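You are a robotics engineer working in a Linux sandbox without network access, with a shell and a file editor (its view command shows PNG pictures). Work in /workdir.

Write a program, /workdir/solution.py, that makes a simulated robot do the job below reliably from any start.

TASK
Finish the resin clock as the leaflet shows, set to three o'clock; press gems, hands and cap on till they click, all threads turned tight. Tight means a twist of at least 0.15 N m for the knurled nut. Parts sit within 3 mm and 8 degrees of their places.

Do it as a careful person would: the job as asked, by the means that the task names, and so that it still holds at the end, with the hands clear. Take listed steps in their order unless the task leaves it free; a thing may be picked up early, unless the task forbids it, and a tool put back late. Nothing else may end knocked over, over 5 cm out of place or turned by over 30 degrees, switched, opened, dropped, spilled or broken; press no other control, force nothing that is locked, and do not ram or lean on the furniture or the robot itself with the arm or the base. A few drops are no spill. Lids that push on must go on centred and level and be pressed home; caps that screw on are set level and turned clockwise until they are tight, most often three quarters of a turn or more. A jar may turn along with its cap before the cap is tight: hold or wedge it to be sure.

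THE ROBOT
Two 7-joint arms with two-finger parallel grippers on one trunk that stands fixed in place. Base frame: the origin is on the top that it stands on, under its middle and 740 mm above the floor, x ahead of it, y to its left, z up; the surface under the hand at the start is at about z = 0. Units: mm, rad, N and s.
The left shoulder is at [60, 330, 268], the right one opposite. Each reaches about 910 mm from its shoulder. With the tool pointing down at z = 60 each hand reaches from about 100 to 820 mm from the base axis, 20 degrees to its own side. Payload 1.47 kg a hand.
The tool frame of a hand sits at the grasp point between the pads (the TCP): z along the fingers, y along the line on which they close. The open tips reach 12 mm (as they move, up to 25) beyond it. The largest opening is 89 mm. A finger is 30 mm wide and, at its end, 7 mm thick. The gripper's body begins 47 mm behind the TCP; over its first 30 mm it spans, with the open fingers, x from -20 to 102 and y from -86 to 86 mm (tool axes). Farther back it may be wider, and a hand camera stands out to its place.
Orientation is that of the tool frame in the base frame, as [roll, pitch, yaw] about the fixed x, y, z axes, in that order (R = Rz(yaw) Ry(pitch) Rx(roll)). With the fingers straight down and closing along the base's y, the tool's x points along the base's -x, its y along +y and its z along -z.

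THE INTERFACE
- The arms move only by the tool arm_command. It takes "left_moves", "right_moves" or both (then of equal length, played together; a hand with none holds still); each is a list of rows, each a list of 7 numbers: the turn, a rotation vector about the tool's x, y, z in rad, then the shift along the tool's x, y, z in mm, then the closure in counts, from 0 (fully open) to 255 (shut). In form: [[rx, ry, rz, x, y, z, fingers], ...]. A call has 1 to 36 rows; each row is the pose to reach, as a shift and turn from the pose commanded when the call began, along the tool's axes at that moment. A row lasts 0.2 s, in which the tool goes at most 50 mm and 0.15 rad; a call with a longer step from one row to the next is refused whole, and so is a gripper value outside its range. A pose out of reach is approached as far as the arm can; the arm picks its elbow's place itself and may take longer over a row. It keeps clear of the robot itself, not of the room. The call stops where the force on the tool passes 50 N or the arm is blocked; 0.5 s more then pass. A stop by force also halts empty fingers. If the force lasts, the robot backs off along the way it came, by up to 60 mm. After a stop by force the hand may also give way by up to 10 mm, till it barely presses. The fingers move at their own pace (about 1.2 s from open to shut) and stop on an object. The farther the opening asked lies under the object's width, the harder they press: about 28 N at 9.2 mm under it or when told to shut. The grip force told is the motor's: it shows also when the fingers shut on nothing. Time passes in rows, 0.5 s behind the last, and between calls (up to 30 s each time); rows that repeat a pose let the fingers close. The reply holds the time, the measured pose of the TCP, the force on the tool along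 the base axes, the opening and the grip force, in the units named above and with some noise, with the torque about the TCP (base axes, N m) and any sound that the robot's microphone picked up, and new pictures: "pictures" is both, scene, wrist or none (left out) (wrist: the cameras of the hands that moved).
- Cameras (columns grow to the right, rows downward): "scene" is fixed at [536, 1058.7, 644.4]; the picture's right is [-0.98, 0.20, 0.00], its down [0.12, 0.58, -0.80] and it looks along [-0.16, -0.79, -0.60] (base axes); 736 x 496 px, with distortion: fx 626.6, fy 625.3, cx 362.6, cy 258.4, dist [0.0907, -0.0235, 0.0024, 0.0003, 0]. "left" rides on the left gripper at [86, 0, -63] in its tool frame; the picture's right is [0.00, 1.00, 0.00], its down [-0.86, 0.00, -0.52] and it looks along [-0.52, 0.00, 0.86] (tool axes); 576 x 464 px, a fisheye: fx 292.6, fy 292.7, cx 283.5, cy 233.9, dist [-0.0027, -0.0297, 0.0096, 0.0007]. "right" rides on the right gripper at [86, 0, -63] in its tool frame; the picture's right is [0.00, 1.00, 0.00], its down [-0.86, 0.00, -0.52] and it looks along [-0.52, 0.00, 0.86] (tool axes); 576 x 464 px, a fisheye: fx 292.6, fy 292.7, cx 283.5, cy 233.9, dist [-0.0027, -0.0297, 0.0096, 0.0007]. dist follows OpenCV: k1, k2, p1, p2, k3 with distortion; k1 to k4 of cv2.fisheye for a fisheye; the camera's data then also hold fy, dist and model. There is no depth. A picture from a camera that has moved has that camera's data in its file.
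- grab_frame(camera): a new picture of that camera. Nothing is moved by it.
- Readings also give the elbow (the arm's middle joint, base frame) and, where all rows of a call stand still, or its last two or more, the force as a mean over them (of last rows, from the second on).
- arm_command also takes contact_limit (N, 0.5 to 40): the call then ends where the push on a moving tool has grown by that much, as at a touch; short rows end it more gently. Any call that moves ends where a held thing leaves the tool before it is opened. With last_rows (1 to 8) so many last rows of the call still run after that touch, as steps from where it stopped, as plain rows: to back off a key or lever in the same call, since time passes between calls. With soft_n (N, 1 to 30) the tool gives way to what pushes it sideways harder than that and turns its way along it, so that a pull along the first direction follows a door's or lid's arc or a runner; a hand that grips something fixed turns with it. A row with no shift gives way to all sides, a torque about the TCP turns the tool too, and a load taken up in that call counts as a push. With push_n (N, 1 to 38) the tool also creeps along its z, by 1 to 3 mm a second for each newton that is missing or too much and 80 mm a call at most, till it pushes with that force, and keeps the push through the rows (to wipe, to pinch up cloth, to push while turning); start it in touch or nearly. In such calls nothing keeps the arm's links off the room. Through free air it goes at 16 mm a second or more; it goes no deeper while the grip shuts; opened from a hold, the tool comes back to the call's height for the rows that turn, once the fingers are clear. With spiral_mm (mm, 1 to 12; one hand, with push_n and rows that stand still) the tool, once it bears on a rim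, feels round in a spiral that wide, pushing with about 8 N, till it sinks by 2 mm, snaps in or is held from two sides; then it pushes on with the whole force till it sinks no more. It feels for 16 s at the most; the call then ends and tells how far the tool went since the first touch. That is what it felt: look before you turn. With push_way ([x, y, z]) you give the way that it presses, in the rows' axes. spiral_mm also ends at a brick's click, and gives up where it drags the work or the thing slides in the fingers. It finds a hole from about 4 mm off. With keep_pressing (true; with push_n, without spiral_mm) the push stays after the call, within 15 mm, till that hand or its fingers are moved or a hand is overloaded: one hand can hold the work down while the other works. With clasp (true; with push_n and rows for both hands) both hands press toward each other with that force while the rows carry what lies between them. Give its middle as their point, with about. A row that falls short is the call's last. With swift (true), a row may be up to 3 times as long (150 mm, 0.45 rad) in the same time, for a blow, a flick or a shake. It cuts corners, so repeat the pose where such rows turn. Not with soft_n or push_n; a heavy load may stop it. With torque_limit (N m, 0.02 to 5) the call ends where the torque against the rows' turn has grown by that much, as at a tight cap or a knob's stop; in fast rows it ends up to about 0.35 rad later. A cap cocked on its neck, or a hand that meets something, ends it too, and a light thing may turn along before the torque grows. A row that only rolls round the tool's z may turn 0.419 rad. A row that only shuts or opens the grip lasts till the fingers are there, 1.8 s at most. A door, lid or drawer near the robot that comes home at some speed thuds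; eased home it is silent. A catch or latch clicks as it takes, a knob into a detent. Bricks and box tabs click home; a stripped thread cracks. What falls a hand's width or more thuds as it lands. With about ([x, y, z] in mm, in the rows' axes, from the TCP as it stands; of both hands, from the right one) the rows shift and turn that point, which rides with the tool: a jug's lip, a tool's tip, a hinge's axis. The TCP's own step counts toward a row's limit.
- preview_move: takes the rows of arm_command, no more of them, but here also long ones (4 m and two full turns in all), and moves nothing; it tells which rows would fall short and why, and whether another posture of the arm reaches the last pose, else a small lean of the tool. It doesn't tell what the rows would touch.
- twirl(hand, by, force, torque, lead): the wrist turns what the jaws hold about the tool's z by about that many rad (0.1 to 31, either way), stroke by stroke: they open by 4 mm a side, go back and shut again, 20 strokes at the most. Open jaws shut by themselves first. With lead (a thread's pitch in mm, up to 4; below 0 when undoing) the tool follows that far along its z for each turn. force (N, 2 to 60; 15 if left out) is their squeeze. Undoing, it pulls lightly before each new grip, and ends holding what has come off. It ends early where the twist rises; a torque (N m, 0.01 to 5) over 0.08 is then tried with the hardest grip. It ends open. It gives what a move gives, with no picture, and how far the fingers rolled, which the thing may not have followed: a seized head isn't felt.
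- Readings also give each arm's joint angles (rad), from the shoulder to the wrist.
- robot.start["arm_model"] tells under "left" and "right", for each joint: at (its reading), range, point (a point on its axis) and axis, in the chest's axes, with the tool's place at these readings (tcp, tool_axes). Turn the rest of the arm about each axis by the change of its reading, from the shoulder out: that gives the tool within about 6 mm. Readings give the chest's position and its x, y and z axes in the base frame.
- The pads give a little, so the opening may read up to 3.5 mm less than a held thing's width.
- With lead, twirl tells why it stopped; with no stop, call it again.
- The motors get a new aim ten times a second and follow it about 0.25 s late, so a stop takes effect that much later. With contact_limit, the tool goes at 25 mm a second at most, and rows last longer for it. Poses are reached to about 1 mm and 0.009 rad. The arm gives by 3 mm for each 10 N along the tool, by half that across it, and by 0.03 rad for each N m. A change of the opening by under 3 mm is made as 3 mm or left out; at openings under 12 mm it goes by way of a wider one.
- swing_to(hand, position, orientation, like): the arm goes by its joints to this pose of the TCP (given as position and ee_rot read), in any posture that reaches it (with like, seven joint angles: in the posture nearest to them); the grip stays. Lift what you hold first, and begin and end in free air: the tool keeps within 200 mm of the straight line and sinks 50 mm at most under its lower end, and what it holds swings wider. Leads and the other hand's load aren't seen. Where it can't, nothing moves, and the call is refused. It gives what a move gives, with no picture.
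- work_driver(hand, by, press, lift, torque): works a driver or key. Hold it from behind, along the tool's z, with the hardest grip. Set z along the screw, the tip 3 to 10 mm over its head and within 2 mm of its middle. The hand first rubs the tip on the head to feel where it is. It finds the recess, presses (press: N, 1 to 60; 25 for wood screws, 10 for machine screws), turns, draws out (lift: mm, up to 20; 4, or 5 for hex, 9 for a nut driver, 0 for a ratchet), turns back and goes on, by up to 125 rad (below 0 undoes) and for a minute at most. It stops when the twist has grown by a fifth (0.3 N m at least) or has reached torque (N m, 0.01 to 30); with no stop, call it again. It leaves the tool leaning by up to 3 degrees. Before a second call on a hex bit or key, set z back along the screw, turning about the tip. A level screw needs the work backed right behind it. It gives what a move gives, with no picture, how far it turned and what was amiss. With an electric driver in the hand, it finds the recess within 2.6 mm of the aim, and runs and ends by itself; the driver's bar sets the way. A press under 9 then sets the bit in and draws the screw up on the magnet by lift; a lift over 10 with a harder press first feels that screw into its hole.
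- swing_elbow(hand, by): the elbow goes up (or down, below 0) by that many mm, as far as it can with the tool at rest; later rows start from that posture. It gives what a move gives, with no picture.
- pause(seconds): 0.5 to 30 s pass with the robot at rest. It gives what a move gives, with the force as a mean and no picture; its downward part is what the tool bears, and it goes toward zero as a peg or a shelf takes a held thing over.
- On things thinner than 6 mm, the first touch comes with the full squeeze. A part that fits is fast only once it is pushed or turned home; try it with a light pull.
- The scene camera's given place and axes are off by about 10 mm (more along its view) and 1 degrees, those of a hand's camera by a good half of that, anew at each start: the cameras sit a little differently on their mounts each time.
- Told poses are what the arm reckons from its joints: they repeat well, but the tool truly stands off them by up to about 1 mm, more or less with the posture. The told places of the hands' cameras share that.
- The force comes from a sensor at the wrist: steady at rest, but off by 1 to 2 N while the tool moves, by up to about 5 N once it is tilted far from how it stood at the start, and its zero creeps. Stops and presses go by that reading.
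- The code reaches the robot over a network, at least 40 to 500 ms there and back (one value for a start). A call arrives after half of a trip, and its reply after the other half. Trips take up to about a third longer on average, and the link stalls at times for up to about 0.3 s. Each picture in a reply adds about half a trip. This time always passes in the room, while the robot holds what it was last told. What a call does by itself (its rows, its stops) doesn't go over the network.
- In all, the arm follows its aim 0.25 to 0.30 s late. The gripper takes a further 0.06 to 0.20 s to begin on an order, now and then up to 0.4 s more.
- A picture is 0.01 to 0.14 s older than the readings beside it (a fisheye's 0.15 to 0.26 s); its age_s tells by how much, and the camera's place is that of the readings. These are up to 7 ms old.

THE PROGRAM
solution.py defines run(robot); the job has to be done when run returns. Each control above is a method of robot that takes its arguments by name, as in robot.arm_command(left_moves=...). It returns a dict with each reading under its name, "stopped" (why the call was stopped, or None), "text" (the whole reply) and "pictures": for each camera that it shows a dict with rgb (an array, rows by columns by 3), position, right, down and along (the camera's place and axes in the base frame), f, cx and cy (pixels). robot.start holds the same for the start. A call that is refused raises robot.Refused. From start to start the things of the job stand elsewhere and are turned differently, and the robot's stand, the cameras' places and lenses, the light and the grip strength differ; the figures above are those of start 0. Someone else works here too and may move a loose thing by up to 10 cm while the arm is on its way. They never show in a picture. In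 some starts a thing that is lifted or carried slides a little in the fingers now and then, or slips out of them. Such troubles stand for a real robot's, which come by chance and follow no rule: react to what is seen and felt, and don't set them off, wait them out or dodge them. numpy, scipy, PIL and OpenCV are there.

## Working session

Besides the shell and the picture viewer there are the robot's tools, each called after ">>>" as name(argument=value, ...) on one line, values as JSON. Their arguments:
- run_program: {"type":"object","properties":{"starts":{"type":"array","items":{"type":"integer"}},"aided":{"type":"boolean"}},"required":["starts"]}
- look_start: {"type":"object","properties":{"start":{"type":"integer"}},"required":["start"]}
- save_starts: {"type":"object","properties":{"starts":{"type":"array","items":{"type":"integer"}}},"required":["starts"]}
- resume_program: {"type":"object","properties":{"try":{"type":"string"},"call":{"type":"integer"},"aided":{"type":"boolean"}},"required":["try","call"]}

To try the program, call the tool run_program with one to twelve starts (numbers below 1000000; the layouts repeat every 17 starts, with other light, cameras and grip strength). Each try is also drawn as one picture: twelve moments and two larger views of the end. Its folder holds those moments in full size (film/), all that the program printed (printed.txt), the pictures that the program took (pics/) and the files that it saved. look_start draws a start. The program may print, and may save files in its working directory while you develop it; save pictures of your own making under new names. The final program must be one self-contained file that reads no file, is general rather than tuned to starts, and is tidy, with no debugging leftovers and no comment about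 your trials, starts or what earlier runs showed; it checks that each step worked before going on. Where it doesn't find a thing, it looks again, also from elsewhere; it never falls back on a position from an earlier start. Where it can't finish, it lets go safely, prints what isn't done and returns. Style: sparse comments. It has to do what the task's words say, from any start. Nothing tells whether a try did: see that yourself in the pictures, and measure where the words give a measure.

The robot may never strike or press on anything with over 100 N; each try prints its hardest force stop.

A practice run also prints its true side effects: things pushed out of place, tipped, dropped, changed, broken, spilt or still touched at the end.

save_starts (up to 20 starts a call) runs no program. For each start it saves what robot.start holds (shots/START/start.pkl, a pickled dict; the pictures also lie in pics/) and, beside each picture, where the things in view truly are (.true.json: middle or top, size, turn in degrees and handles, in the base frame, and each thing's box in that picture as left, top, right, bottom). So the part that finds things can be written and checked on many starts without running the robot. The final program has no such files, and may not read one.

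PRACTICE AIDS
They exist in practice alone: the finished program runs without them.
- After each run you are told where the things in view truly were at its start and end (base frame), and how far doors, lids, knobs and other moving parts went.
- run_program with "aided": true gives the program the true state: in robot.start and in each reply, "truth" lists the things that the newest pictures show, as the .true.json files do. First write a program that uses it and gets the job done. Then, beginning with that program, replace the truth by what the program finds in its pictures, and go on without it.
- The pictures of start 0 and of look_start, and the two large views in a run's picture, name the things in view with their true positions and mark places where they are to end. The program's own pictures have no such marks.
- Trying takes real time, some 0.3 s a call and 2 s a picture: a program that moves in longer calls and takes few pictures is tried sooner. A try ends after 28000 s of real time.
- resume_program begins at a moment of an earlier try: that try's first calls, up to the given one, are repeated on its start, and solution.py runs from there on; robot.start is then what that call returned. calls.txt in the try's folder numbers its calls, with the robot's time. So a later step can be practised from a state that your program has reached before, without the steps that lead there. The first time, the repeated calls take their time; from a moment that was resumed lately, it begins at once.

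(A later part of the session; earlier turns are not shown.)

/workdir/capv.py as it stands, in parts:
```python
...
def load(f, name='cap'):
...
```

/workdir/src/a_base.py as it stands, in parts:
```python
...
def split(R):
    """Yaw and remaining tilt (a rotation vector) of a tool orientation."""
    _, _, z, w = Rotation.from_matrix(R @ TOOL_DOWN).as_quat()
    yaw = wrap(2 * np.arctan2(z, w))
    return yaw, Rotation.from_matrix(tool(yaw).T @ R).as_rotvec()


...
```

>>> run_program(starts=[1003,1004,1005,1006,1007,1008,1009,1010,1011,1012])

```text
start 1003: the program ran to its end; ended at 3162 s after 1508 calls; force stops 0; side effects: none; picture: runs/059_start1003/film.png
truly, at the start (base frame, mm): pink rosette middle [119.0, 124.0, 4.0], turned 130.0 degrees; red gem middle [254.0, 310.0, 11.0], turned 5.0 degrees; red gem middle [739.0, 336.0, 11.0], turned 1.0 degrees; black gem middle [750.0, 211.0, 11.0], turned 57.0 degrees; orange gem middle [741.0, 281.0, 11.0], turned -9.0 degrees; orange gem middle [455.0, 501.0, 11.0], turned -150.0 degrees; black gem middle [651.0, 558.0, 11.0], turned -73.0 degrees; green gem middle [479.0, 343.0, 9.0], turned -178.0 degrees; green gem middle [684.0, 194.0, 11.0], turned -11.0 degrees; black gem middle [398.0, 429.0, 11.0], turned 122.0 degrees; purple gem middle [604.0, 160.0, 11.0], turned 66.0 degrees; purple gem middle [626.0, 209.0, 11.0], turned -168.0 degrees; black gem middle [548.0, 110.0, 11.0], turned -149.0 degrees; knurled nut middle [356.0, -21.0, 5.0], turned -36.0 degrees; hour hand middle [199.0, 129.0, 5.0], turned 134.0 degrees; minute hand middle [189.0, -88.0, 5.0], turned -3.0 degrees
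truly, at the end (base frame, mm): pink rosette middle [418.0, 191.0, 36.0], turned -90.0 degrees; red gem middle [442.0, 99.0, 35.0], turned -145.0 degrees; red gem middle [393.0, 99.0, 35.0], turned -83.0 degrees; black gem middle [351.0, 258.0, 35.0], turned 28.0 degrees; orange gem middle [326.0, 166.0, 35.0], turned 97.0 degrees; orange gem middle [326.0, 215.0, 35.0], turned -105.0 degrees; black gem middle [351.0, 123.0, 35.0], turned 16.0 degrees; green gem middle [442.0, 282.0, 35.0], turned 30.0 degrees; green gem middle [393.0, 282.0, 35.0], turned -116.0 degrees; black gem middle [485.0, 123.0, 35.0], turned 92.0 degrees; purple gem middle [510.0, 215.0, 35.0], turned -69.0 degrees; purple gem middle [510.0, 166.0, 35.0], turned -78.0 degrees; black gem middle [485.0, 258.0, 35.0], turned 164.0 degrees; knurled nut middle [418.0, 190.0, 44.0], turned 143.0 degrees; hour hand middle [401.0, 173.0, 56.0], turned -134.0 degrees; minute hand middle [444.0, 165.0, 65.0], turned -135.0 degrees

start 1004: the program ran to its end; ended at 1815 s after 859 calls; force stops 0; side effects: none; picture: runs/059_start1004/film.png
truly, at the start (base frame, mm): pink rosette middle [426.0, -507.0, 4.0], turned 118.0 degrees; red gem middle [457.0, -25.0, 11.0], turned 90.0 degrees; red gem middle [475.0, 24.0, 11.0], turned -170.0 degrees; black gem middle [283.0, 222.0, 11.0], turned 31.0 degrees; orange gem middle [99.0, -201.0, 11.0], turned -2.0 degrees; orange gem middle [66.0, -164.0, 11.0], turned 119.0 degrees; black gem middle [244.0, 109.0, 17.0], turned -90.0 degrees; green gem middle [471.0, 145.0, 11.0], turned -116.0 degrees; green gem middle [304.0, -80.0, 11.0], turned 94.0 degrees; black gem middle [106.0, 24.0, 11.0], turned -121.0 degrees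; purple gem middle [424.0, 108.0, 11.0], turned 174.0 degrees; purple gem middle [480.0, 75.0, 11.0], turned 58.0 degrees; black gem middle [103.0, -105.0, 11.0], turned -104.0 degrees; knurled nut middle [226.0, -503.0, 5.0], turned -136.0 degrees; hour hand middle [393.0, -442.0, 5.0], turned 3.0 degrees; minute hand middle [198.0, -650.0, 5.0], turned -112.0 degrees
truly, at the end (base frame, mm): pink rosette middle [311.0, -220.0, 36.0], turned -91.0 degrees; red gem middle [355.0, -304.0, 35.0], turned -91.0 degrees; red gem middle [391.0, -270.0, 35.0], turned 23.0 degrees; black gem middle [215.0, -217.0, 35.0], turned 119.0 degrees; orange gem middle [260.0, -301.0, 35.0], turned -62.0 degrees; orange gem middle [226.0, -265.0, 35.0], turned -138.0 degrees; black gem middle [313.0, -125.0, 35.0], turned 133.0 degrees; green gem middle [229.0, -170.0, 35.0], turned 108.0 degrees; green gem middle [265.0, -137.0, 35.0], turned -131.0 degrees; black gem middle [307.0, -315.0, 35.0], turned -170.0 degrees; purple gem middle [394.0, -175.0, 35.0], turned 23.0 degrees; purple gem middle [360.0, -139.0, 35.0], turned -94.0 degrees; black gem middle [405.0, -223.0, 35.0], turned 90.0 degrees; knurled nut middle [310.0, -220.0, 44.0], turned 63.0 degrees; hour hand middle [310.0, -244.0, 56.0], turned -89.0 degrees; minute hand middle [346.0, -221.0, 65.0], turned -91.0 degrees

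start 1005: the program ran to its end; ended at 1718 s after 970 calls; force stops 0; side effects: none; picture: runs/059_start1005/film.png
truly, at the start (base frame, mm): pink rosette middle [118.0, -183.0, 4.0], turned 52.0 degrees; red gem middle [465.0, -105.0, 11.0], turned 35.0 degrees; red gem middle [482.0, -29.0, 11.0], turned 106.0 degrees; black gem middle [504.0, 54.0, 11.0], turned 112.0 degrees; orange gem middle [199.0, -264.0, 11.0], turned -66.0 degrees; orange gem middle [366.0, -126.0, 11.0], turned 134.0 degrees; black gem middle [464.0, -39.0, 11.0], turned -133.0 degrees; green gem middle [534.0, -49.0, 11.0], turned 174.0 degrees; green gem middle [231.0, -33.0, 11.0], turned -83.0 degrees; black gem middle [402.0, 167.0, 11.0], turned -146.0 degrees; purple gem middle [197.0, -176.0, 11.0], turned 4.0 degrees; purple gem middle [145.0, -90.0, 11.0], turned -35.0 degrees; black gem middle [179.0, 6.0, 11.0], turned -26.0 degrees; knurled nut middle [173.0, -338.0, 5.0], turned -24.0 degrees; hour hand middle [359.0, -481.0, 5.0], turned -87.0 degrees; minute hand middle [446.0, -572.0, 5.0], turned -93.0 degrees
truly, at the end (base frame, mm): pink rosette middle [361.0, -270.0, 36.0], turned 0.0 degrees; red gem middle [407.0, -353.0, 35.0], turned 139.0 degrees; red gem middle [442.0, -319.0, 35.0], turned -135.0 degrees; black gem middle [265.0, -269.0, 35.0], turned -53.0 degrees; orange gem middle [277.0, -317.0, 35.0], turned 42.0 degrees; orange gem middle [312.0, -352.0, 35.0], turned 43.0 degrees; black gem middle [362.0, -175.0, 35.0], turned 15.0 degrees; green gem middle [279.0, -222.0, 35.0], turned 69.0 degrees; green gem middle [314.0, -187.0, 35.0], turned 127.0 degrees; black gem middle [359.0, -365.0, 35.0], turned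 33.0 degrees; purple gem middle [409.0, -189.0, 35.0], turned -26.0 degrees; purple gem middle [443.0, -224.0, 35.0], turned 129.0 degrees; black gem middle [455.0, -272.0, 35.0], turned 48.0 degrees; knurled nut middle [360.0, -270.0, 44.0], turned 90.0 degrees; hour hand middle [360.0, -294.0, 56.0], turned -90.0 degrees; minute hand middle [396.0, -270.0, 65.0], turned -90.0 degrees

start 1006: the program ran to its end; ended at 1527 s after 793 calls; force stops 0; side effects: none; picture: runs/059_start1006/film.png
truly, at the start (base frame, mm): pink rosette middle [451.0, -453.0, 4.0], turned 81.0 degrees; red gem middle [118.0, -108.0, 11.0], turned -65.0 degrees; red gem middle [194.0, -130.0, 11.0], turned -85.0 degrees; black gem middle [286.0, 267.0, 11.0], turned -66.0 degrees; orange gem middle [486.0, 119.0, 11.0], turned 90.0 degrees; orange gem middle [530.0, 154.0, 11.0], turned 27.0 degrees; black gem middle [481.0, 32.0, 11.0], turned 144.0 degrees; green gem middle [353.0, -405.0, 11.0], turned -133.0 degrees; green gem middle [450.0, 177.0, 11.0], turned -95.0 degrees; black gem middle [134.0, -159.0, 11.0], turned 65.0 degrees; purple gem middle [441.0, 124.0, 11.0], turned 58.0 degrees; purple gem middle [164.0, 11.0, 11.0], turned 90.0 degrees; black gem middle [150.0, -49.0, 11.0], turned -138.0 degrees; knurled nut middle [367.0, -485.0, 5.0], turned 160.0 degrees; hour hand middle [282.0, -354.0, 5.0], turned -65.0 degrees; minute hand middle [278.0, -551.0, 5.0], turned 129.0 degrees
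truly, at the end (base frame, mm): pink rosette middle [360.0, -170.0, 36.0], turned -136.0 degrees; red gem middle [405.0, -254.0, 35.0], turned 128.0 degrees; red gem middle [441.0, -220.0, 35.0], turned 107.0 degrees; black gem middle [363.0, -75.0, 35.0], turned 157.0 degrees; orange gem middle [310.0, -251.0, 35.0], turned -77.0 degrees; orange gem middle [276.0, -215.0, 35.0], turned -125.0 degrees; black gem middle [455.0, -173.0, 35.0], turned -22.0 degrees; green gem middle [315.0, -86.0, 35.0], turned 60.0 degrees; green gem middle [279.0, -120.0, 35.0], turned 128.0 degrees; black gem middle [357.0, -265.0, 35.0], turned -117.0 degrees; purple gem middle [410.0, -89.0, 35.0], turned -93.0 degrees; purple gem middle [444.0, -125.0, 35.0], turned 179.0 degrees; black gem middle [265.0, -167.0, 35.0], turned 70.0 degrees; knurled nut middle [360.0, -170.0, 44.0], turned -11.0 degrees; hour hand middle [360.0, -194.0, 56.0], turned -90.0 degrees; minute hand middle [396.0, -169.0, 65.0], turned -89.0 degrees

start 1007: the program ran to its end; ended at 1524 s after 850 calls; force stops 0; side effects: none; picture: runs/059_start1007/film.png
truly, at the start (base frame, mm): pink rosette middle [557.0, -257.0, 4.0], turned 118.0 degrees; red gem middle [84.0, -31.0, 11.0], turned -152.0 degrees; red gem middle [257.0, 90.0, 11.0], turned -46.0 degrees; black gem middle [453.0, 7.0, 11.0], turned -26.0 degrees; orange gem middle [133.0, 160.0, 11.0], turned 79.0 degrees; orange gem middle [299.0, -10.0, 9.0], turned 45.0 degrees; black gem middle [280.0, 126.0, 11.0], turned 99.0 degrees; green gem middle [138.0, -109.0, 11.0], turned -140.0 degrees; green gem middle [95.0, 203.0, 11.0], turned -127.0 degrees; black gem middle [238.0, -258.0, 11.0],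 turned -140.0 degrees; purple gem middle [59.0, -78.0, 11.0], turned -143.0 degrees; purple gem middle [41.0, 134.0, 11.0], turned 32.0 degrees; black gem middle [336.0, 57.0, 11.0], turned 1.0 degrees; knurled nut middle [549.0, -336.0, 5.0], turned 21.0 degrees; hour hand middle [644.0, -261.0, 5.0], turned 134.0 degrees; minute hand middle [569.0, -161.0, 5.0], turned -45.0 degrees
truly, at the end (base frame, mm): pink rosette middle [375.0, -148.0, 36.0], turned -93.0 degrees; red gem middle [467.0, -126.0, 35.0], turned 130.0 degrees; red gem middle [466.0, -175.0, 35.0], turned 162.0 degrees; black gem middle [444.0, -83.0, 35.0], turned -178.0 degrees; orange gem middle [397.0, -241.0, 35.0], turned 77.0 degrees; orange gem middle [348.0, -239.0, 35.0], turned 77.0 degrees; black gem middle [310.0, -79.0, 35.0], turned -38.0 degrees; green gem middle [284.0, -121.0, 35.0], turned 83.0 degrees; green gem middle [282.0, -170.0, 35.0], turned -37.0 degrees; black gem middle [306.0, -214.0, 35.0], turned 22.0 degrees; purple gem middle [353.0, -56.0, 35.0], turned -55.0 degrees; purple gem middle [402.0, -57.0, 35.0], turned -120.0 degrees; black gem middle [440.0, -217.0, 35.0], turned -166.0 degrees; knurled nut middle [375.0, -148.0, 44.0], turned -178.0 degrees; hour hand middle [392.0, -165.0, 56.0], turned -45.0 degrees; minute hand middle [400.0, -123.0, 65.0], turned -45.0 degrees

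start 1008: the program ran to its end; ended at 1576 s after 878 calls; force stops 0; side effects: none; picture: runs/059_start1008/film.png
truly, at the start (base frame, mm): pink rosette middle [352.0, -555.0, 4.0], turned -79.0 degrees; red gem middle [137.0, -26.0, 11.0], turned 105.0 degrees; red gem middle [504.0, -80.0, 11.0], turned 36.0 degrees; black gem middle [457.0, 13.0, 11.0], turned 177.0 degrees; orange gem middle [239.0, 249.0, 11.0], turned 64.0 degrees; orange gem middle [175.0, -122.0, 11.0], turned -150.0 degrees; black gem middle [404.0, 204.0, 12.0], turned -112.0 degrees; green gem middle [113.0, -108.0, 11.0], turned 3.0 degrees; green gem middle [162.0, 43.0, 11.0], turned 43.0 degrees; black gem middle [469.0, 141.0, 11.0], turned -150.0 degrees; purple gem middle [304.0, 250.0, 11.0], turned -83.0 degrees; purple gem middle [480.0, 59.0, 11.0], turned 45.0 degrees; black gem middle [508.0, -126.0, 11.0], turned -164.0 degrees; knurled nut middle [231.0, -464.0, 5.0], turned 152.0 degrees; hour hand middle [468.0, -497.0, 5.0], turned 76.0 degrees; minute hand middle [334.0, -475.0, 5.0], turned 118.0 degrees
truly, at the end (base frame, mm): pink rosette middle [360.0, -171.0, 36.0], turned -47.0 degrees; red gem middle [405.0, -254.0, 35.0], turned -91.0 degrees; red gem middle [441.0, -220.0, 35.0], turned -116.0 degrees; black gem middle [357.0, -265.0, 35.0], turned 10.0 degrees; orange gem middle [276.0, -215.0, 35.0], turned 78.0 degrees; orange gem middle [310.0, -251.0, 35.0], turned 43.0 degrees; black gem middle [363.0, -75.0, 35.0], turned -59.0 degrees; green gem middle [315.0, -86.0, 35.0], turned -133.0 degrees; green gem middle [279.0, -120.0, 35.0], turned 147.0 degrees; black gem middle [265.0, -167.0, 35.0], turned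 73.0 degrees; purple gem middle [444.0, -125.0, 35.0], turned 126.0 degrees; purple gem middle [410.0, -89.0, 35.0], turned -106.0 degrees; black gem middle [455.0, -173.0, 35.0], turned 45.0 degrees; knurled nut middle [360.0, -170.0, 44.0], turned 1.0 degrees; hour hand middle [360.0, -194.0, 56.0], turned -89.0 degrees; minute hand middle [396.0, -171.0, 65.0], turned -92.0 degrees

start 1009: the program ran to its end; ended at 2802 s after 1297 calls; force stops 0; side effects: none; picture: runs/059_start1009/film.png
truly, at the start (base frame, mm): pink rosette middle [454.0, -386.0, 4.0], turned -63.0 degrees; red gem middle [165.0, 38.0, 11.0], turned 106.0 degrees; red gem middle [461.0, 154.0, 11.0], turned 39.0 degrees; black gem middle [204.0, 1.0, 11.0], turned 100.0 degrees; orange gem middle [204.0, 134.0, 11.0], turned -24.0 degrees; orange gem middle [199.0, -64.0, 11.0], turned -126.0 degrees; black gem middle [391.0, 254.0, 11.0], turned -78.0 degrees; green gem middle [162.0, -128.0, 11.0], turned -64.0 degrees; green gem middle [506.0, 102.0, 11.0], turned 122.0 degrees; black gem middle [442.0, 15.0, 11.0], turned 168.0 degrees; purple gem middle [458.0, 81.0, 9.0], turned -86.0 degrees; purple gem middle [574.0, 184.0, 11.0], turned -75.0 degrees; black gem middle [155.0, -19.0, 11.0], turned -166.0 degrees; knurled nut middle [163.0, -230.0, 5.0], turned -78.0 degrees; hour hand middle [348.0, -434.0, 5.0], turned 166.0 degrees; minute hand middle [260.0, -393.0, 5.0], turned 134.0 degrees
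truly, at the end (base frame, mm): pink rosette middle [503.0, -228.0, 14.0], turned -78.0 degrees; red gem middle [408.0, -252.0, 35.0], turned -180.0 degrees; red gem middle [443.0, -217.0, 35.0], turned -126.0 degrees; black gem middle [266.0, -169.0, 35.0], turned -143.0 degrees; orange gem middle [278.0, -217.0, 35.0], turned 110.0 degrees; orange gem middle [313.0, -251.0, 35.0], turned 69.0 degrees; black gem middle [361.0, -74.0, 35.0], turned 148.0 degrees; green gem middle [279.0, -122.0, 35.0], turned 161.0 degrees; green gem middle [313.0, -87.0, 35.0], turned 99.0 degrees; black gem middle [456.0, -170.0, 35.0], turned 3.0 degrees; purple gem middle [443.0, -122.0, 35.0], turned 166.0 degrees; purple gem middle [408.0, -87.0, 35.0], turned -120.0 degrees; black gem middle [360.0, -264.0, 35.0], turned -91.0 degrees; knurled nut middle [163.0, -230.0, 5.0], turned -78.0 degrees; hour hand middle [348.0, -434.0, 5.0], turned 166.0 degrees; minute hand middle [260.0, -393.0, 5.0], turned 134.0 degrees
Stopped: the rosette would not go on. Not done: rosette, nut, hour hand at 3, minute hand at 12, cap.

start 1010: the program ran to its end; ended at 1655 s after 865 calls; force stops 0; side effects: none; picture: runs/059_start1010/film.png
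truly, at the start (base frame, mm): pink rosette middle [318.0, 366.0, 4.0], turned -157.0 degrees; red gem middle [360.0, 343.0, 11.0], turned -5.0 degrees; red gem middle [681.0, 268.0, 11.0], turned 131.0 degrees; black gem middle [388.0, 393.0, 11.0], turned 69.0 degrees; orange gem middle [603.0, 471.0, 17.0], turned 87.0 degrees; orange gem middle [731.0, 282.0, 11.0], turned 127.0 degrees; black gem middle [629.0, 262.0, 11.0], turned 64.0 degrees; green gem middle [331.0, 461.0, 11.0], turned 110.0 degrees; green gem middle [574.0, 244.0, 11.0], turned -80.0 degrees; black gem middle [763.0, 401.0, 11.0], turned 134.0 degrees; purple gem middle [693.0, 347.0, 11.0], turned -16.0 degrees; purple gem middle [591.0, 149.0, 11.0], turned -161.0 degrees; black gem middle [773.0, 343.0, 11.0], turned -90.0 degrees; knurled nut middle [192.0, -61.0, 5.0], turned 129.0 degrees; hour hand middle [291.0, 57.0, 5.0], turned -71.0 degrees; minute hand middle [112.0, 166.0, 5.0], turned 163.0 degrees
truly, at the end (base frame, mm): pink rosette middle [419.0, 191.0, 36.0], turned -45.0 degrees; red gem middle [443.0, 99.0, 35.0], turned 9.0 degrees; red gem middle [394.0, 99.0, 35.0], turned -124.0 degrees; black gem middle [351.0, 258.0, 35.0], turned 117.0 degrees; orange gem middle [326.0, 216.0, 35.0], turned 146.0 degrees; orange gem middle [326.0, 166.0, 35.0], turned -129.0 degrees; black gem middle [485.0, 124.0, 35.0], turned -176.0 degrees; green gem middle [443.0, 283.0, 35.0], turned -146.0 degrees; green gem middle [394.0, 283.0, 35.0], turned 54.0 degrees; black gem middle [351.0, 124.0, 35.0], turned -137.0 degrees; purple gem middle [510.0, 216.0, 35.0], turned 102.0 degrees; purple gem middle [510.0, 166.0, 35.0], turned 64.0 degrees; black gem middle [485.0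, 258.0, 35.0], turned 145.0 degrees; knurled nut middle [418.0, 191.0, 44.0], turned -86.0 degrees; hour hand middle [401.0, 174.0, 56.0], turned -135.0 degrees; minute hand middle [443.0, 165.0, 65.0], turned -136.0 degrees

start 1011: the program ran to its end; ended at 1636 s after 855 calls; force stops 0; side effects: none; picture: runs/059_start1011/film.png
truly, at the start (base frame, mm): pink rosette middle [428.0, -443.0, 4.0], turned -27.0 degrees; red gem middle [124.0, 120.0, 11.0], turned -12.0 degrees; red gem middle [224.0, -280.0, 11.0], turned -160.0 degrees; black gem middle [315.0, 52.0, 11.0], turned -173.0 degrees; orange gem middle [361.0, 13.0, 11.0], turned -20.0 degrees; orange gem middle [334.0, -17.0, 11.0], turned 96.0 degrees; black gem middle [142.0, -193.0, 11.0], turned 135.0 degrees; green gem middle [319.0, -334.0, 11.0], turned -111.0 degrees; green gem middle [245.0, -147.0, 11.0], turned -131.0 degrees; black gem middle [173.0, -224.0, 11.0], turned -167.0 degrees; purple gem middle [137.0, -86.0, 11.0], turned 33.0 degrees; purple gem middle [186.0, -168.0, 11.0], turned -39.0 degrees; black gem middle [263.0, 113.0, 11.0], turned -108.0 degrees; knurled nut middle [569.0, -270.0, 5.0], turned 41.0 degrees; hour hand middle [587.0, -532.0, 5.0], turned -143.0 degrees; minute hand middle [625.0, -350.0, 5.0], turned 161.0 degrees
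truly, at the end (base frame, mm): pink rosette middle [410.0, -184.0, 36.0], turned 1.0 degrees; red gem middle [503.0, -207.0, 35.0], turned -11.0 degrees; red gem middle [502.0, -158.0, 35.0], turned 20.0 degrees; black gem middle [344.0, -252.0, 35.0], turned 22.0 degrees; orange gem middle [436.0, -275.0, 35.0], turned 176.0 degrees; orange gem middle [387.0, -276.0, 35.0], turned 66.0 degrees; black gem middle [479.0, -250.0, 35.0], turned 90.0 degrees; green gem middle [319.0, -160.0, 35.0], turned 55.0 degrees; green gem middle [319.0, -209.0, 35.0], turned -85.0 degrees; black gem middle [477.0, -116.0, 35.0], turned 138.0 degrees; purple gem middle [434.0, -92.0, 35.0], turned -117.0 degrees; purple gem middle [385.0, -92.0, 35.0], turned -54.0 degrees; black gem middle [343.0, -117.0, 35.0], turned -137.0 degrees; knurled nut middle [411.0, -184.0, 44.0], turned -151.0 degrees; hour hand middle [428.0, -200.0, 56.0], turned -44.0 degrees; minute hand middle [437.0, -158.0, 65.0], turned -46.0 degrees

start 1012: the program ran to its end; ended at 1709 s after 773 calls; force stops 0; side effects: none; picture: runs/059_start1012/film.png
truly, at the start (base frame, mm): pink rosette middle [541.0, -586.0, 4.0], turned -74.0 degrees; red gem middle [67.0, 76.0, 11.0], turned 45.0 degrees; red gem middle [297.0, 28.0, 11.0], turned 40.0 degrees; black gem middle [351.0, 5.0, 11.0], turned -42.0 degrees; orange gem middle [189.0, -271.0, 11.0], turned 35.0 degrees; orange gem middle [203.0, 101.0, 11.0], turned -45.0 degrees; black gem middle [168.0, -194.0, 11.0], turned 121.0 degrees; green gem middle [405.0, -43.0, 11.0], turned 170.0 degrees; green gem middle [264.0, 133.0, 11.0], turned -64.0 degrees; black gem middle [112.0, -135.0, 11.0], turned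 -139.0 degrees; purple gem middle [164.0, -301.0, 11.0], turned -179.0 degrees; purple gem middle [269.0, -121.0, 11.0], turned -79.0 degrees; black gem middle [335.0, -37.0, 11.0], turned 145.0 degrees; knurled nut middle [577.0, -443.0, 5.0], turned 134.0 degrees; hour hand middle [302.0, -539.0, 5.0], turned 76.0 degrees; minute hand middle [566.0, -317.0, 5.0], turned 109.0 degrees
truly, at the end (base frame, mm): pink rosette middle [375.0, -220.0, 36.0], turned 88.0 degrees; red gem middle [466.0, -246.0, 35.0], turned 43.0 degrees; red gem middle [467.0, -197.0, 35.0], turned -141.0 degrees; black gem middle [440.0, -288.0, 35.0], turned 135.0 degrees; orange gem middle [348.0, -310.0, 35.0], turned -37.0 degrees; orange gem middle [397.0, -311.0, 35.0], turned -62.0 degrees; black gem middle [306.0, -284.0, 35.0], turned -121.0 degrees; green gem middle [282.0, -241.0, 35.0], turned -71.0 degrees; green gem middle [284.0, -192.0, 35.0], turned 145.0 degrees; black gem middle [310.0, -150.0, 35.0], turned -171.0 degrees; purple gem middle [402.0, -128.0, 35.0], turned -134.0 degrees; purple gem middle [353.0, -127.0, 35.0], turned -6.0 degrees; black gem middle [444.0, -154.0, 35.0], turned -7.0 degrees; knurled nut middle [375.0, -219.0, 44.0], turned -51.0 degrees; hour hand middle [392.0, -236.0, 56.0], turned -45.0 degrees; minute hand middle [401.0, -194.0, 65.0], turned -46.0 degrees
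```

```bash
cd /workdir; ls runs/059_start1009/pics | grep png | tail -90 | tr '\n' ' '; echo; ls runs/059_start1009/film; awk '{print $4}' runs/059_start1009/calls.txt | sort | uniq -c
```

```text
366_right.png 377_right.png 389_right.png 392_right.png 395_right.png 402_right.png 412_right.png 425_right.png 437_right.png 440_right.png 443_right.png 448_right.png 457_right.png 465_right.png 468_right.png 472_right.png 475_right.png 497_right.png 501_right.png 504_right.png 524_right.png 528_right.png 533_right.png 544_right.png 553_right.png 564_right.png 570_right.png 575_right.png 578_right.png 587_right.png 600_right.png 611_right.png 614_right.png 618_right.png 622_right.png 644_right.png 648_right.png 652_right.png 661_right.png 670_right.png 681_right.png 684_right.png 687_right.png 691_right.png 700_right.png 714_right.png 718_right.png 721_right.png 726_right.png 746_right.png 750_right.png 754_right.png 772_right.png 776_right.png 780_right.png 788_right.png 799_right.png 810_right.png 813_right.png 817_right.png 823_right.png 832_right.png 836_right.png 839_right.png 845_right.png 853_left.png 858_left.png 867_right.png 872_right.png 880_left.png 884_left.png 893_right.png 898_right.png 905_left.png 910_left.png 918_right.png 923_right.png 932_left.png 936_left.png 943_right.png 948_right.png 959_left.png 964_left.png 970_right.png 974_right.png 977_right.png 982_right.png 987_right.png 992_right.png 997_right.png 
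00_0s.png
01_80s.png
02_133s.png
03_286s.png
04_443s.png
05_752s.png
06_932s.png
07_1277s.png
08_1572s.png
09_2147s.png
10_2510s.png
11_2802s.png
    995 arm_command
    253 preview_move
     45 swing_elbow
      4 swing_to
```

View /workdir/runs/059_start1009/film.png

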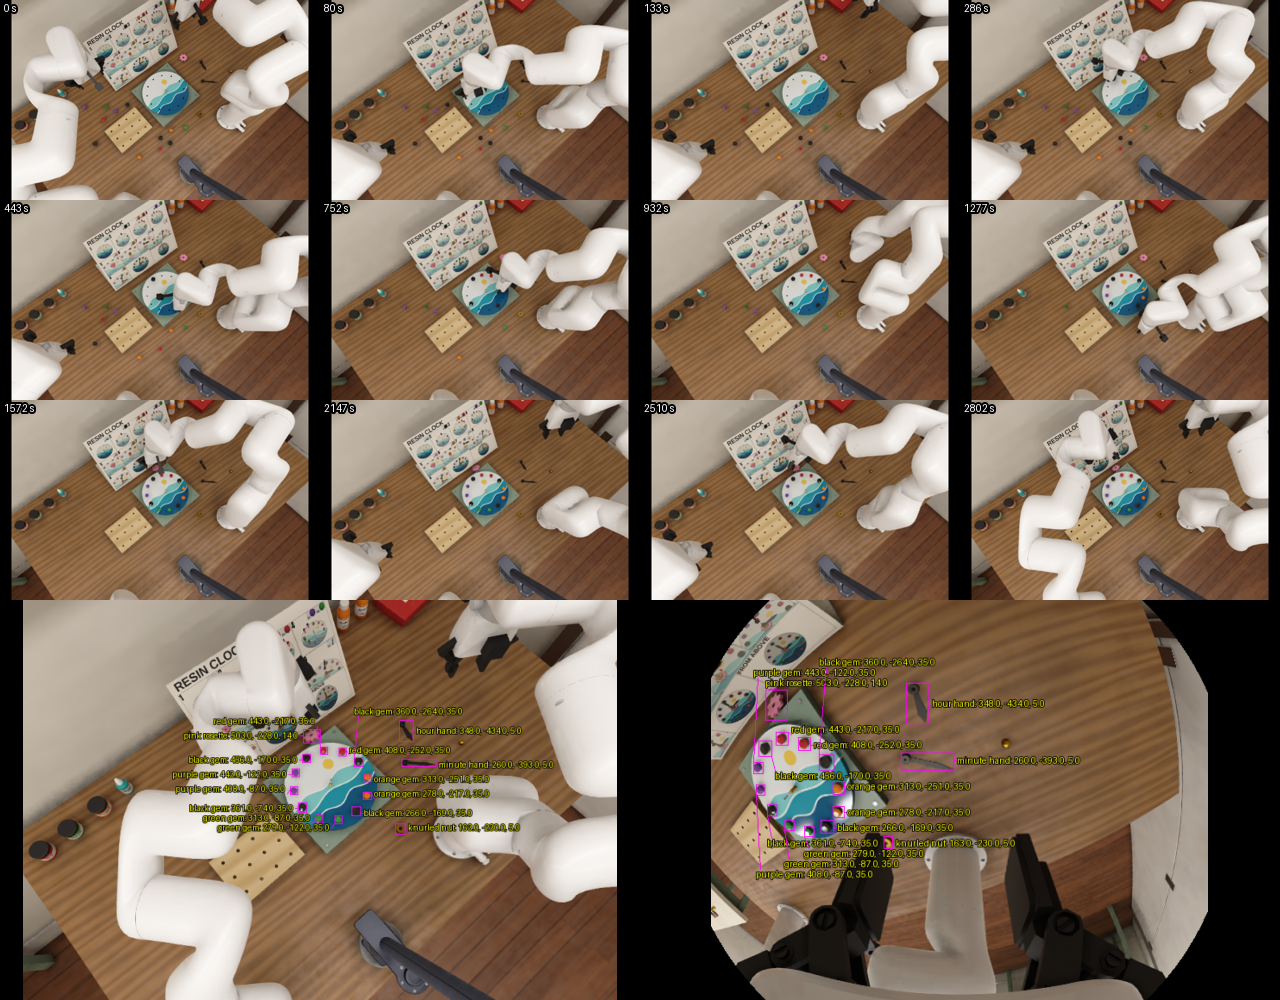

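```bash
cd /workdir; cat mont.py; python3 - <<'E'
import cv2, numpy as np, glob, json
d='runs/059_start1009/pics/'
names='528 533 544 553 564 570 575 578 587 600 611 614 618 622 644 997'.split()
t=[]
for n in names:
    f=glob.glob(d+n+'_*.png')[0]; im=cv2.resize(cv2.imread(f),(432,348)); j=json.load(open(f[:-4]+'.json'))
    cv2.putText(im,n+' '+str([round(x) for x in j['position']]),(5,20),0,.55,(0,255,255),2); t.append(im)
cv2.imwrite('v/m1009.png',np.vstack([np.hstack(t[r*4:r*4+4]) for r in range(4)]))
E
```

```text
import cv2,numpy as np,sys
def mont(files,out,cols=3,scale=1.0,crop=None):
    ims=[]
    for f in files:
        im=cv2.imread(f) if isinstance(f,str) else f
        if crop: im=im[crop[1]:crop[3],crop[0]:crop[2]]
        im=cv2.resize(im,None,fx=scale,fy=scale,interpolation=cv2.INTER_CUBIC)
        if isinstance(f,str): cv2.putText(im,f.split('/')[-1][:-4],(5,18),0,.6,(0,255,255),1)
        ims.append(im)
    h=max(i.shape[0] for i in ims); w=max(i.shape[1] for i in ims)
    ims=[cv2.copyMakeBorder(i,0,h-i.shape[0],0,w-i.shape[1],0) for i in ims]
    while len(ims)%cols: ims.append(np.zeros_like(ims[0]))
    cv2.imwrite(out,np.vstack([np.hstack(ims[i:i+cols]) for i in range(0,len(ims),cols)]))
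if __name__=='__main__':
    crop=None if sys.argv[4]=='-' else [int(x) for x in sys.argv[4].split(',')]
    mont(sys.argv[5:],sys.argv[1],int(sys.argv[2]),float(sys.argv[3]),crop)
```

View /workdir/v/m1009.png

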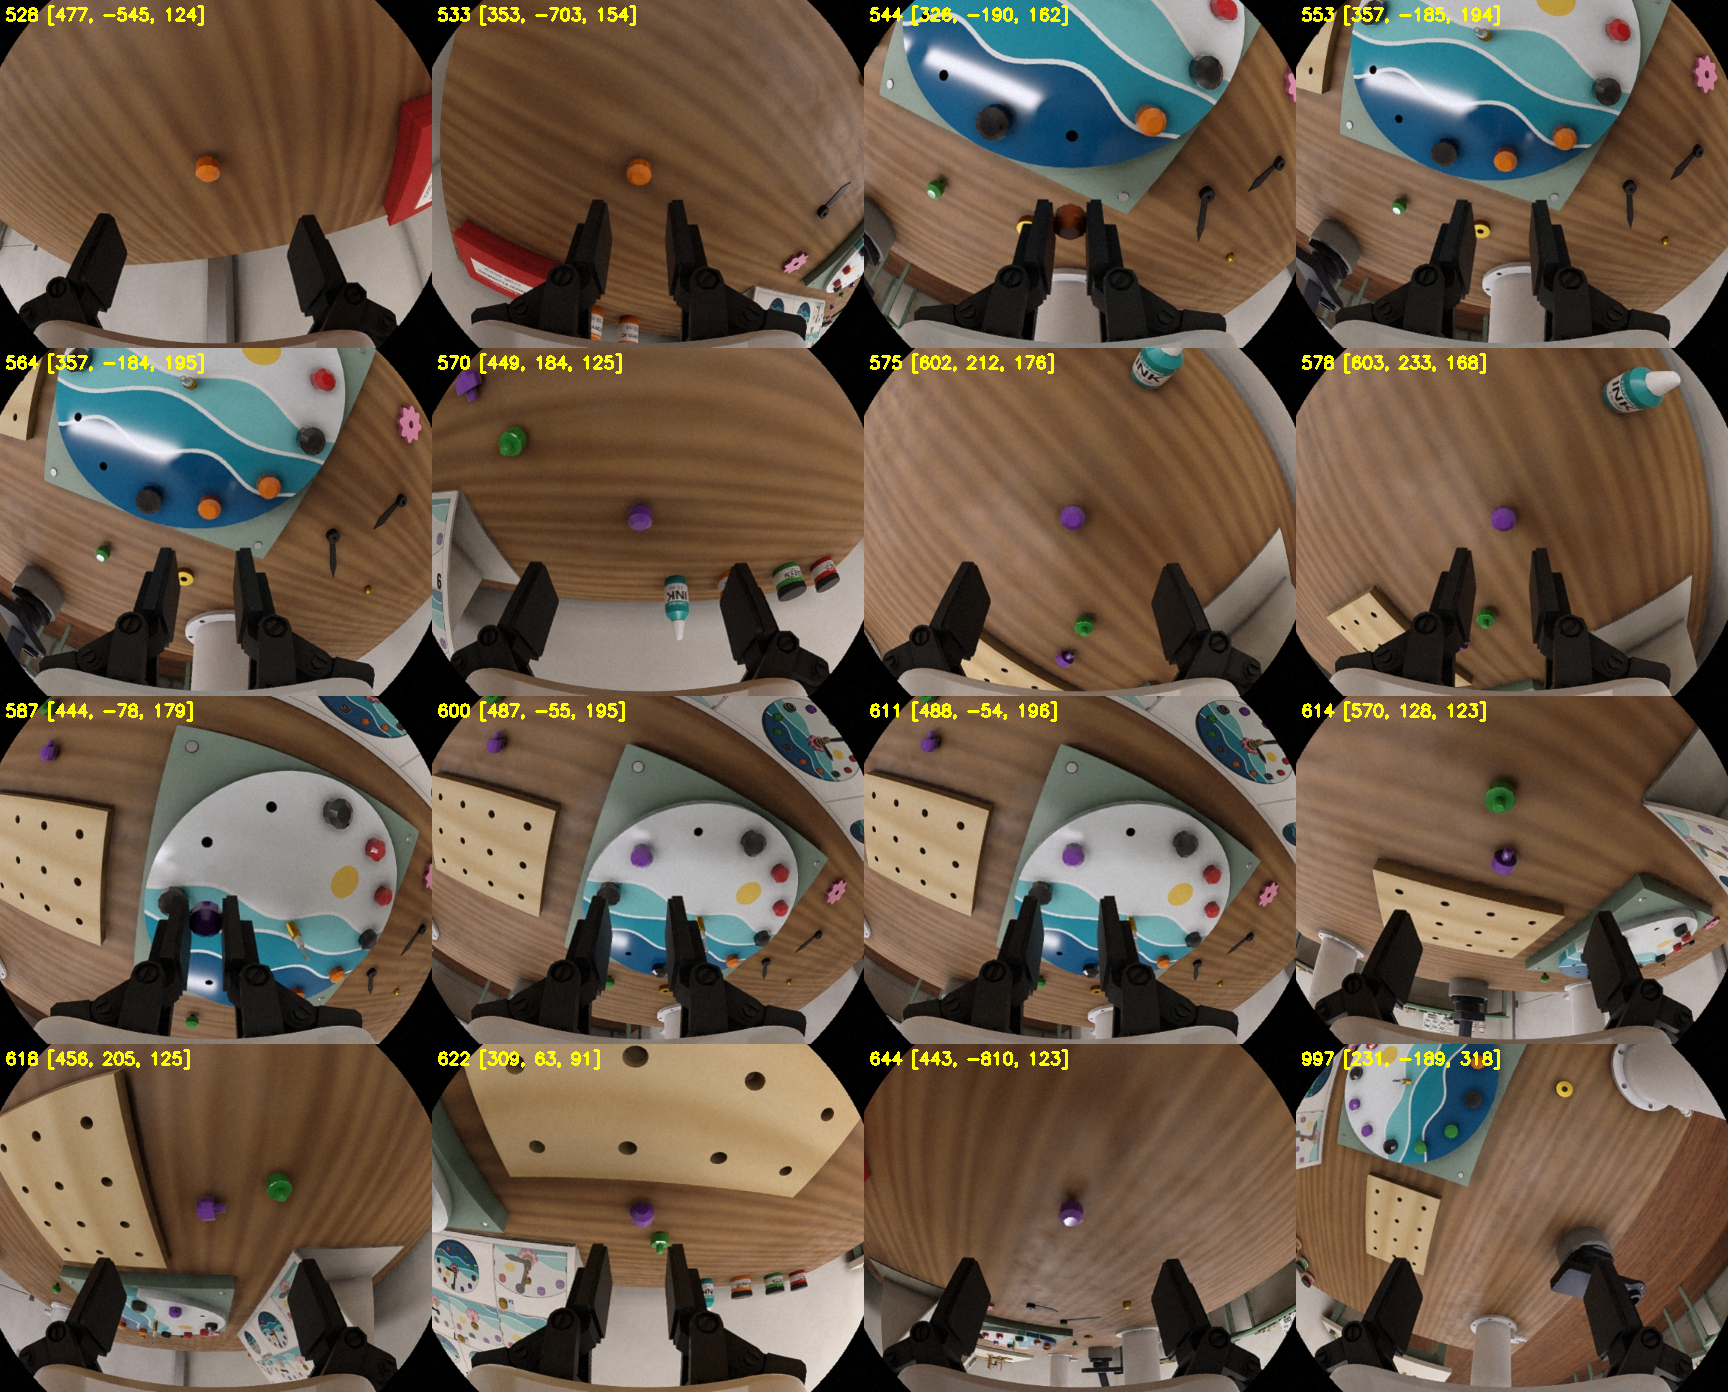

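```bash
cd /workdir; python3 - <<'E'
import cv2, numpy as np, glob, json
d='runs/059_start1009/pics/'
names='813 817 823 832 836 839 845 853 858 867 872 880'.split()
t=[]
for n in names:
    f=glob.glob(d+n+'_*.png')[0]; im=cv2.resize(cv2.imread(f),(432,348)); j=json.load(open(f[:-4]+'.json'))
    cv2.putText(im,n+' '+str([round(x) for x in j['position']]),(5,20),0,.55,(0,255,255),2); t.append(im)
cv2.imwrite('v/m1009b.png',np.vstack([np.hstack(t[r*4:r*4+4]) for r in range(3)]))
E
ls runs/059_start1009/pics | grep png | sort -n | tail -22 | tr '\n' ' '
```

```text
1242_right.png 1247_right.png 1250_right.png 1256_right.png 1263_left.png 1267_left.png 1273_right.png 1278_right.png 1287_left.png 1291_left.png 1297_right.png 1302_right.png 1313_left.png 1318_left.png 1324_right.png 1329_right.png 1339_left.png 1344_left.png 1350_right.png 1355_right.png 1365_left.png 1371_left.png 
```

View /workdir/v/m1009b.png

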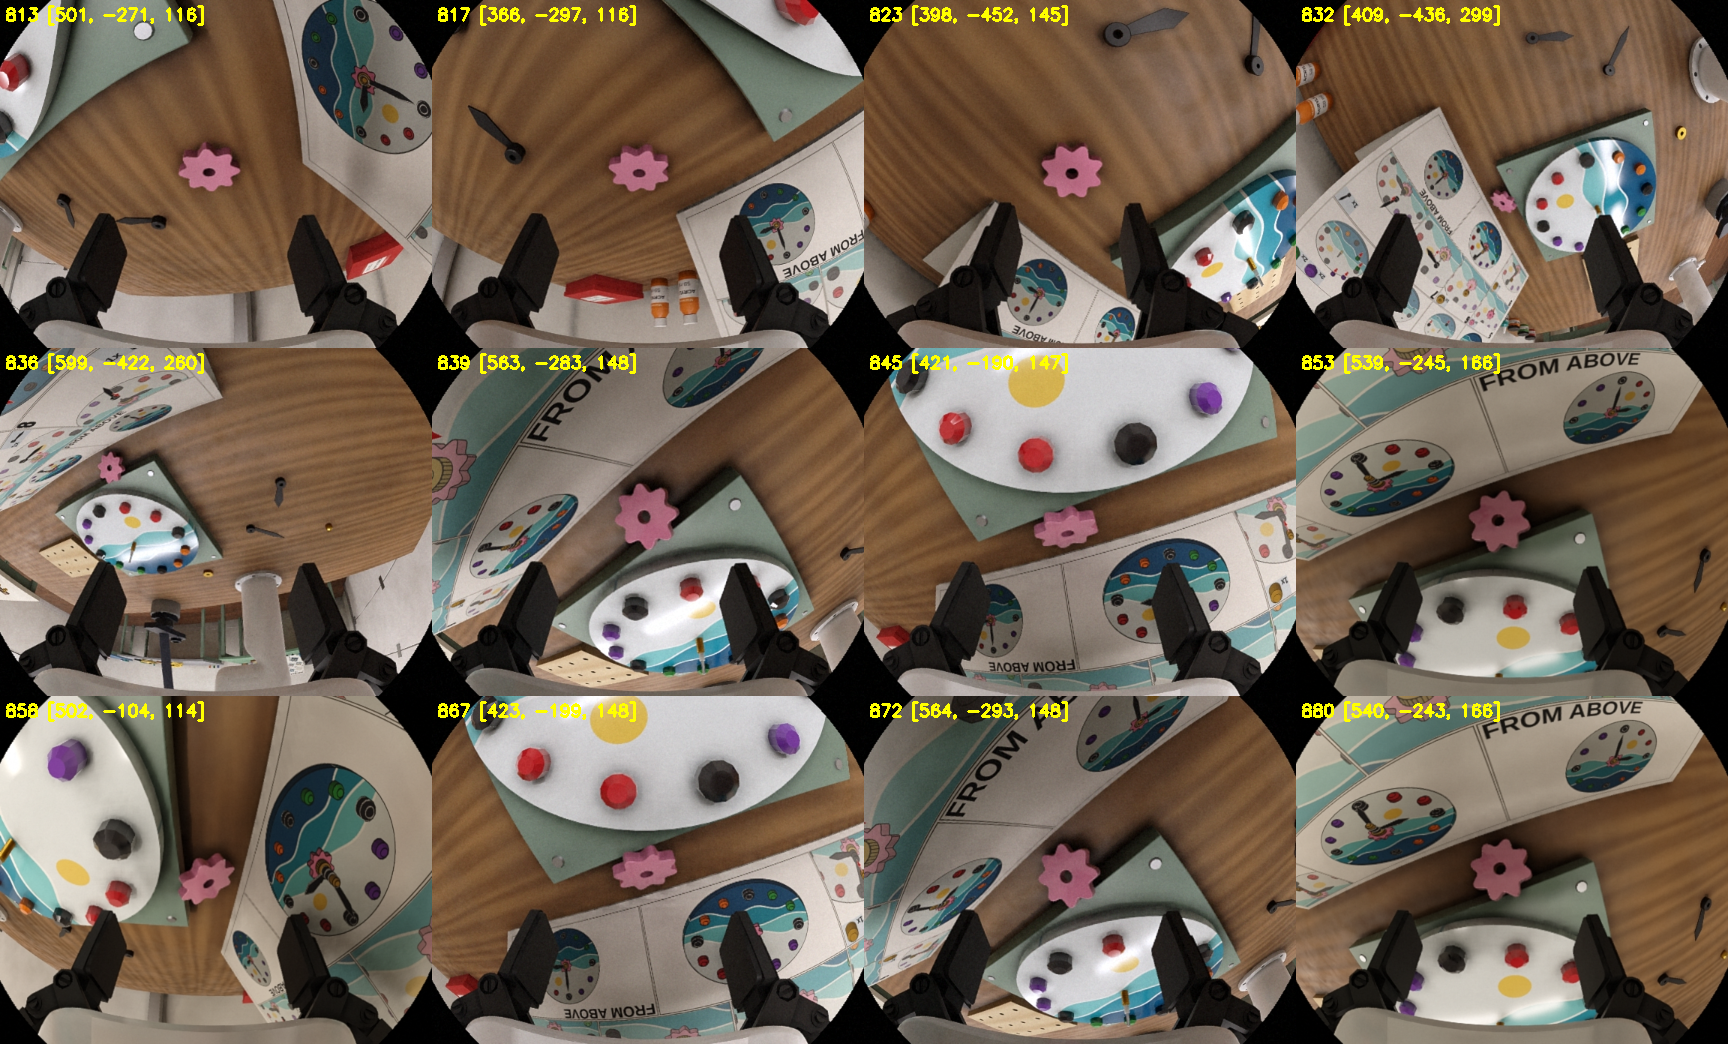

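```bash
cd /workdir; python3 - <<'E'
import glob, json, numpy as np
fs=sorted(glob.glob('runs/059_start1003/pics/*.json'), key=lambda f:int(f.split('/')[-1].split('_')[0]))
out=[]
for f in fs[24:]:
    j=json.load(open(f)); p=np.array(j['position']); a=np.array(j['along']); h=p+a*(10-p[2])/a[2]
    out.append(f"{f.split('/')[-1].split('.')[0].replace('_right','r').replace('_left','l')}({h[0]:.0f},{h[1]:.0f},z{p[2]:.0f})")
print(' '.join(out))
E
cat exp_drop2.py
```

```text
121l(547,112,z155) 128l(550,108,z153) 143l(582,32,z297) 148l(486,173,z298) 151l(395,432,z124) 155l(394,429,z123) 159l(398,428,z123) 164l(398,431,z154) 173l(454,145,z162) 183l(462,135,z195) 187l(650,563,z125) 190l(653,562,z123) 198l(655,559,z125) 205l(652,559,z153) 214l(320,143,z164) 226l(326,135,z194) 236l(327,134,z195) 241l(577,127,z123) 248l(581,130,z124) 253l(586,157,z168) 257l(576,147,z168) 261l(598,135,z136) 265l(752,211,z123) 270l(749,215,z175) 275l(741,211,z153) 283l(315,269,z164) 298l(327,270,z194) 301l(-9,96,z319) 308l(177,21,z318) 312l(360,-163,z316) 317l(178,-87,z319) 321l(635,361,z329) 326l(768,441,z278) 329l(359,429,z320) 335l(321,236,z319) 338l(559,433,z319) 342l(522,625,z318) 352r(178,383,z279) 359r(299,213,z329) 365r(118,-26,z329) 371r(-4,-28,z279) 396l(-55,-282,z279) 402l(98,-124,z330) 406l(358,-164,z318) 411l(175,-86,z318) 414l(432,123,z318) 418l(615,126,z319) 421l(509,230,z318) 426l(370,309,z277) 429l(684,412,z329) 433l(768,440,z278) 436l(734,655,z278) 440l(623,603,z329) 443l(489,601,z318) 448l(652,495,z318) 452l(418,529,z318) 456l(226,567,z318) 460l(577,124,z124) 467l(581,129,z123) 471l(579,125,z148) 475l(582,127,z148) 479l(576,131,z148) 487l(175,21,z318) 493l(-17,59,z318) 496l(177,-86,z318) 501l(361,-165,z318) 509l(806,240,z279) 513l(685,242,z329) 517l(248,263,z318) 522l(359,428,z318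) 525l(596,624,z318) 531l(561,433,z318) 540r(175,387,z279) 544r(230,215,z330) 547r(37,-62,z279) 552r(120,-26,z330) 555r(77,201,z317) 559r(77,201,z316) 567l(-54,-277,z278) 573l(69,-105,z331) 577l(361,-162,z319) 583l(176,-87,z319) 586l(431,124,z318) 590l(616,124,z318) 593l(509,231,z318) 597l(368,309,z278) 600l(685,411,z330) 604l(766,444,z278) 607l(737,653,z278) 611l(624,601,z329) 614l(488,603,z318) 620l(649,494,z318) 623l(418,531,z317) 627l(226,567,z318) 631l(576,124,z124) 638l(581,128,z124) 641l(658,162,z298) 646l(514,65,z297) 649l(579,127,z124) 655l(582,129,z123) 659l(578,126,z147) 663l(580,128,z148) 668l(575,131,z147) 676l(178,21,z317) 682l(-15,58,z318) 685l(175,-87,z319) 690l(359,-163,z318) 699l(808,240,z279) 703l(686,243,z329) 706l(284,241,z317) 711l(321,435,z318) 714l(557,633,z317) 719l(597,440,z318) 724l(577,130,z124) 729l(576,135,z156) 733l(581,134,z155) 738l(581,131,z90) 756l(419,579,z123) 761l(416,578,z122) 765l(414,581,z153) 778l(452,647,z123) 782l(452,649,z122) 786l(455,649,z168) 809l(-14,57,z318) 815l(178,22,z317) 818l(360,-163,z318) 823l(178,-87,z318) 827l(636,363,z331) 831l(768,443,z278) 834l(359,428,z317) 839l(320,234,z318) 843l(559,434,z318) 847l(520,625,z318) 850l(451,650,z124) 853l(449,649,z123) 857l(451,645,z124) 861l(452,649,z154) 869l(449,270,z163) 883l(461,270,z195) 886l(739,339,z155) 890l(740,341,z123) 893l(740,339,z154) 903l(387,198,z297) 907l(481,58,z298) 911l(253,311,z123) 915l(250,312,z124) 919l(261,310,z154) 926l(174,345,z298) 931l(296,412,z260) 934l(253,316,z124) 938l(250,313,z124) 944l(253,312,z168) 953l(421,112,z180) 965l(419,111,z195) 968l(483,203,z155) 971l(518,226,z155) 974l(555,203,z156) 979l(462,188,z122) 996l(418,577,z120) 1000l(417,577,z120) 1004l(416,575,z90) 1027l(449,648,z124) 1031l(453,650,z123) 1036l(453,650,z153) 1044l(362,119,z163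) 1053l(370,111,z195) 1063l(369,110,z195) 1067l(743,286,z124) 1073l(743,281,z123) 1080l(741,283,z153) 1089l(294,186,z163) 1098l(302,178,z195) 1101l(452,504,z123) 1105l(454,500,z123) 1110l(456,504,z154) 1117l(306,249,z165) 1126l(317,241,z195) 1136l(315,241,z194) 1140l(607,164,z124) 1148l(605,161,z124) 1151l(606,162,z153) 1159l(474,226,z163) 1170l(487,226,z195) 1180l(485,227,z195) 1183l(624,211,z123) 1187l(626,208,z124) 1192l(626,211,z153) 1202l(491,200,z163) 1212l(500,192,z196) 1223l(500,191,z194) 1226l(684,196,z155) 1232l(684,193,z122) 1235l(685,195,z154) 1243l(357,294,z163) 1253l(371,294,z194) 1256l(477,342,z122) 1260l(480,338,z124) 1265l(476,337,z150) 1283l(451,612,z120) 1287l(453,613,z120) 1295l(455,617,z160) 1321l(450,611,z124) 1324l(450,614,z124) 1329l(451,613,z154) 1337l(406,285,z163) 1347l(417,284,z195) 1350l(127,126,z115) 1354l(119,120,z116) 1360l(115,124,z144) 1376l(394,202,z194) 1379l(361,-19,z116) 1383l(359,-14,z116) 1389l(353,-20,z146) 1411l(387,205,z206) 1438l(222,111,z116) 1442l(220,118,z116) 1446l(219,110,z145) 1462l(392,167,z213) 1476l(390,167,z213) 1487l(392,167,z212) 1490l(192,-119,z116) 1494l(190,-124,z148) 1498l(190,-120,z145) 1517l(401,232,z223) 1528l(387,223,z223) 1540l(388,224,z223) 1543l(218,16,z118) 1547l(219,21,z117) 1552l(212,19,z145) 1569l(371,212,z233) 1584l(372,211,z233)

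def _until(job, step):
    tried = []; job.failures.clear()
    for attempt in range(12):
        part = job.candidate(step.kind, tried); tried.append(part.middle)
        arm = job.fetch(step, part, attempt)
        if arm:
            _S['tally'].append(f'{step.kind.name[:3]}{attempt + 1}'); return arm
    _S['tally'].append(f'{step.kind.name[:3]}FAIL')
def _run(robot):
    job = Job(Rig(robot)); job.start(); rng = np.random.default_rng(int(robot.start['left_position'][0])); _S['tally'] = []
    try:
      for step, rounds in ((STEPS[16], 6), (STEPS[13], 2), (STEPS[12], 2)):
        for k in range(rounds + 1):
            _say('=== ROUND', step.name, k)
            arm = _until(job, step)
            if not arm: break
            if k == rounds: job.set_down(arm); break
            places, _ = job.free_places(arm, step.kind)
            out = bearing(places[0] - arm.shoulder); way = heading(rng.random() * 6.28)
            job.go(arm, at_height(places[0] - 40 * way, 110), tool(out + np.pi + rng.uniform(-1, 1)) @ turn([rng.uniform(-.3, .3) * (k % 2), 0, 0]))
            arm.opening = 45
            arm.move(arm.tip + 80 * way, arm.R, step=rng.choice([10, 20, 30]))
            arm.load = None; job.recover(arm)
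            _say('   after', [(x['name'], x['centre'], x['yaw'], x['tilt']) for x in _S['truth'] if step.kind.name in x['name']])
    finally: print('TALLY', *_S['tally'])
    job.withdraw()
```

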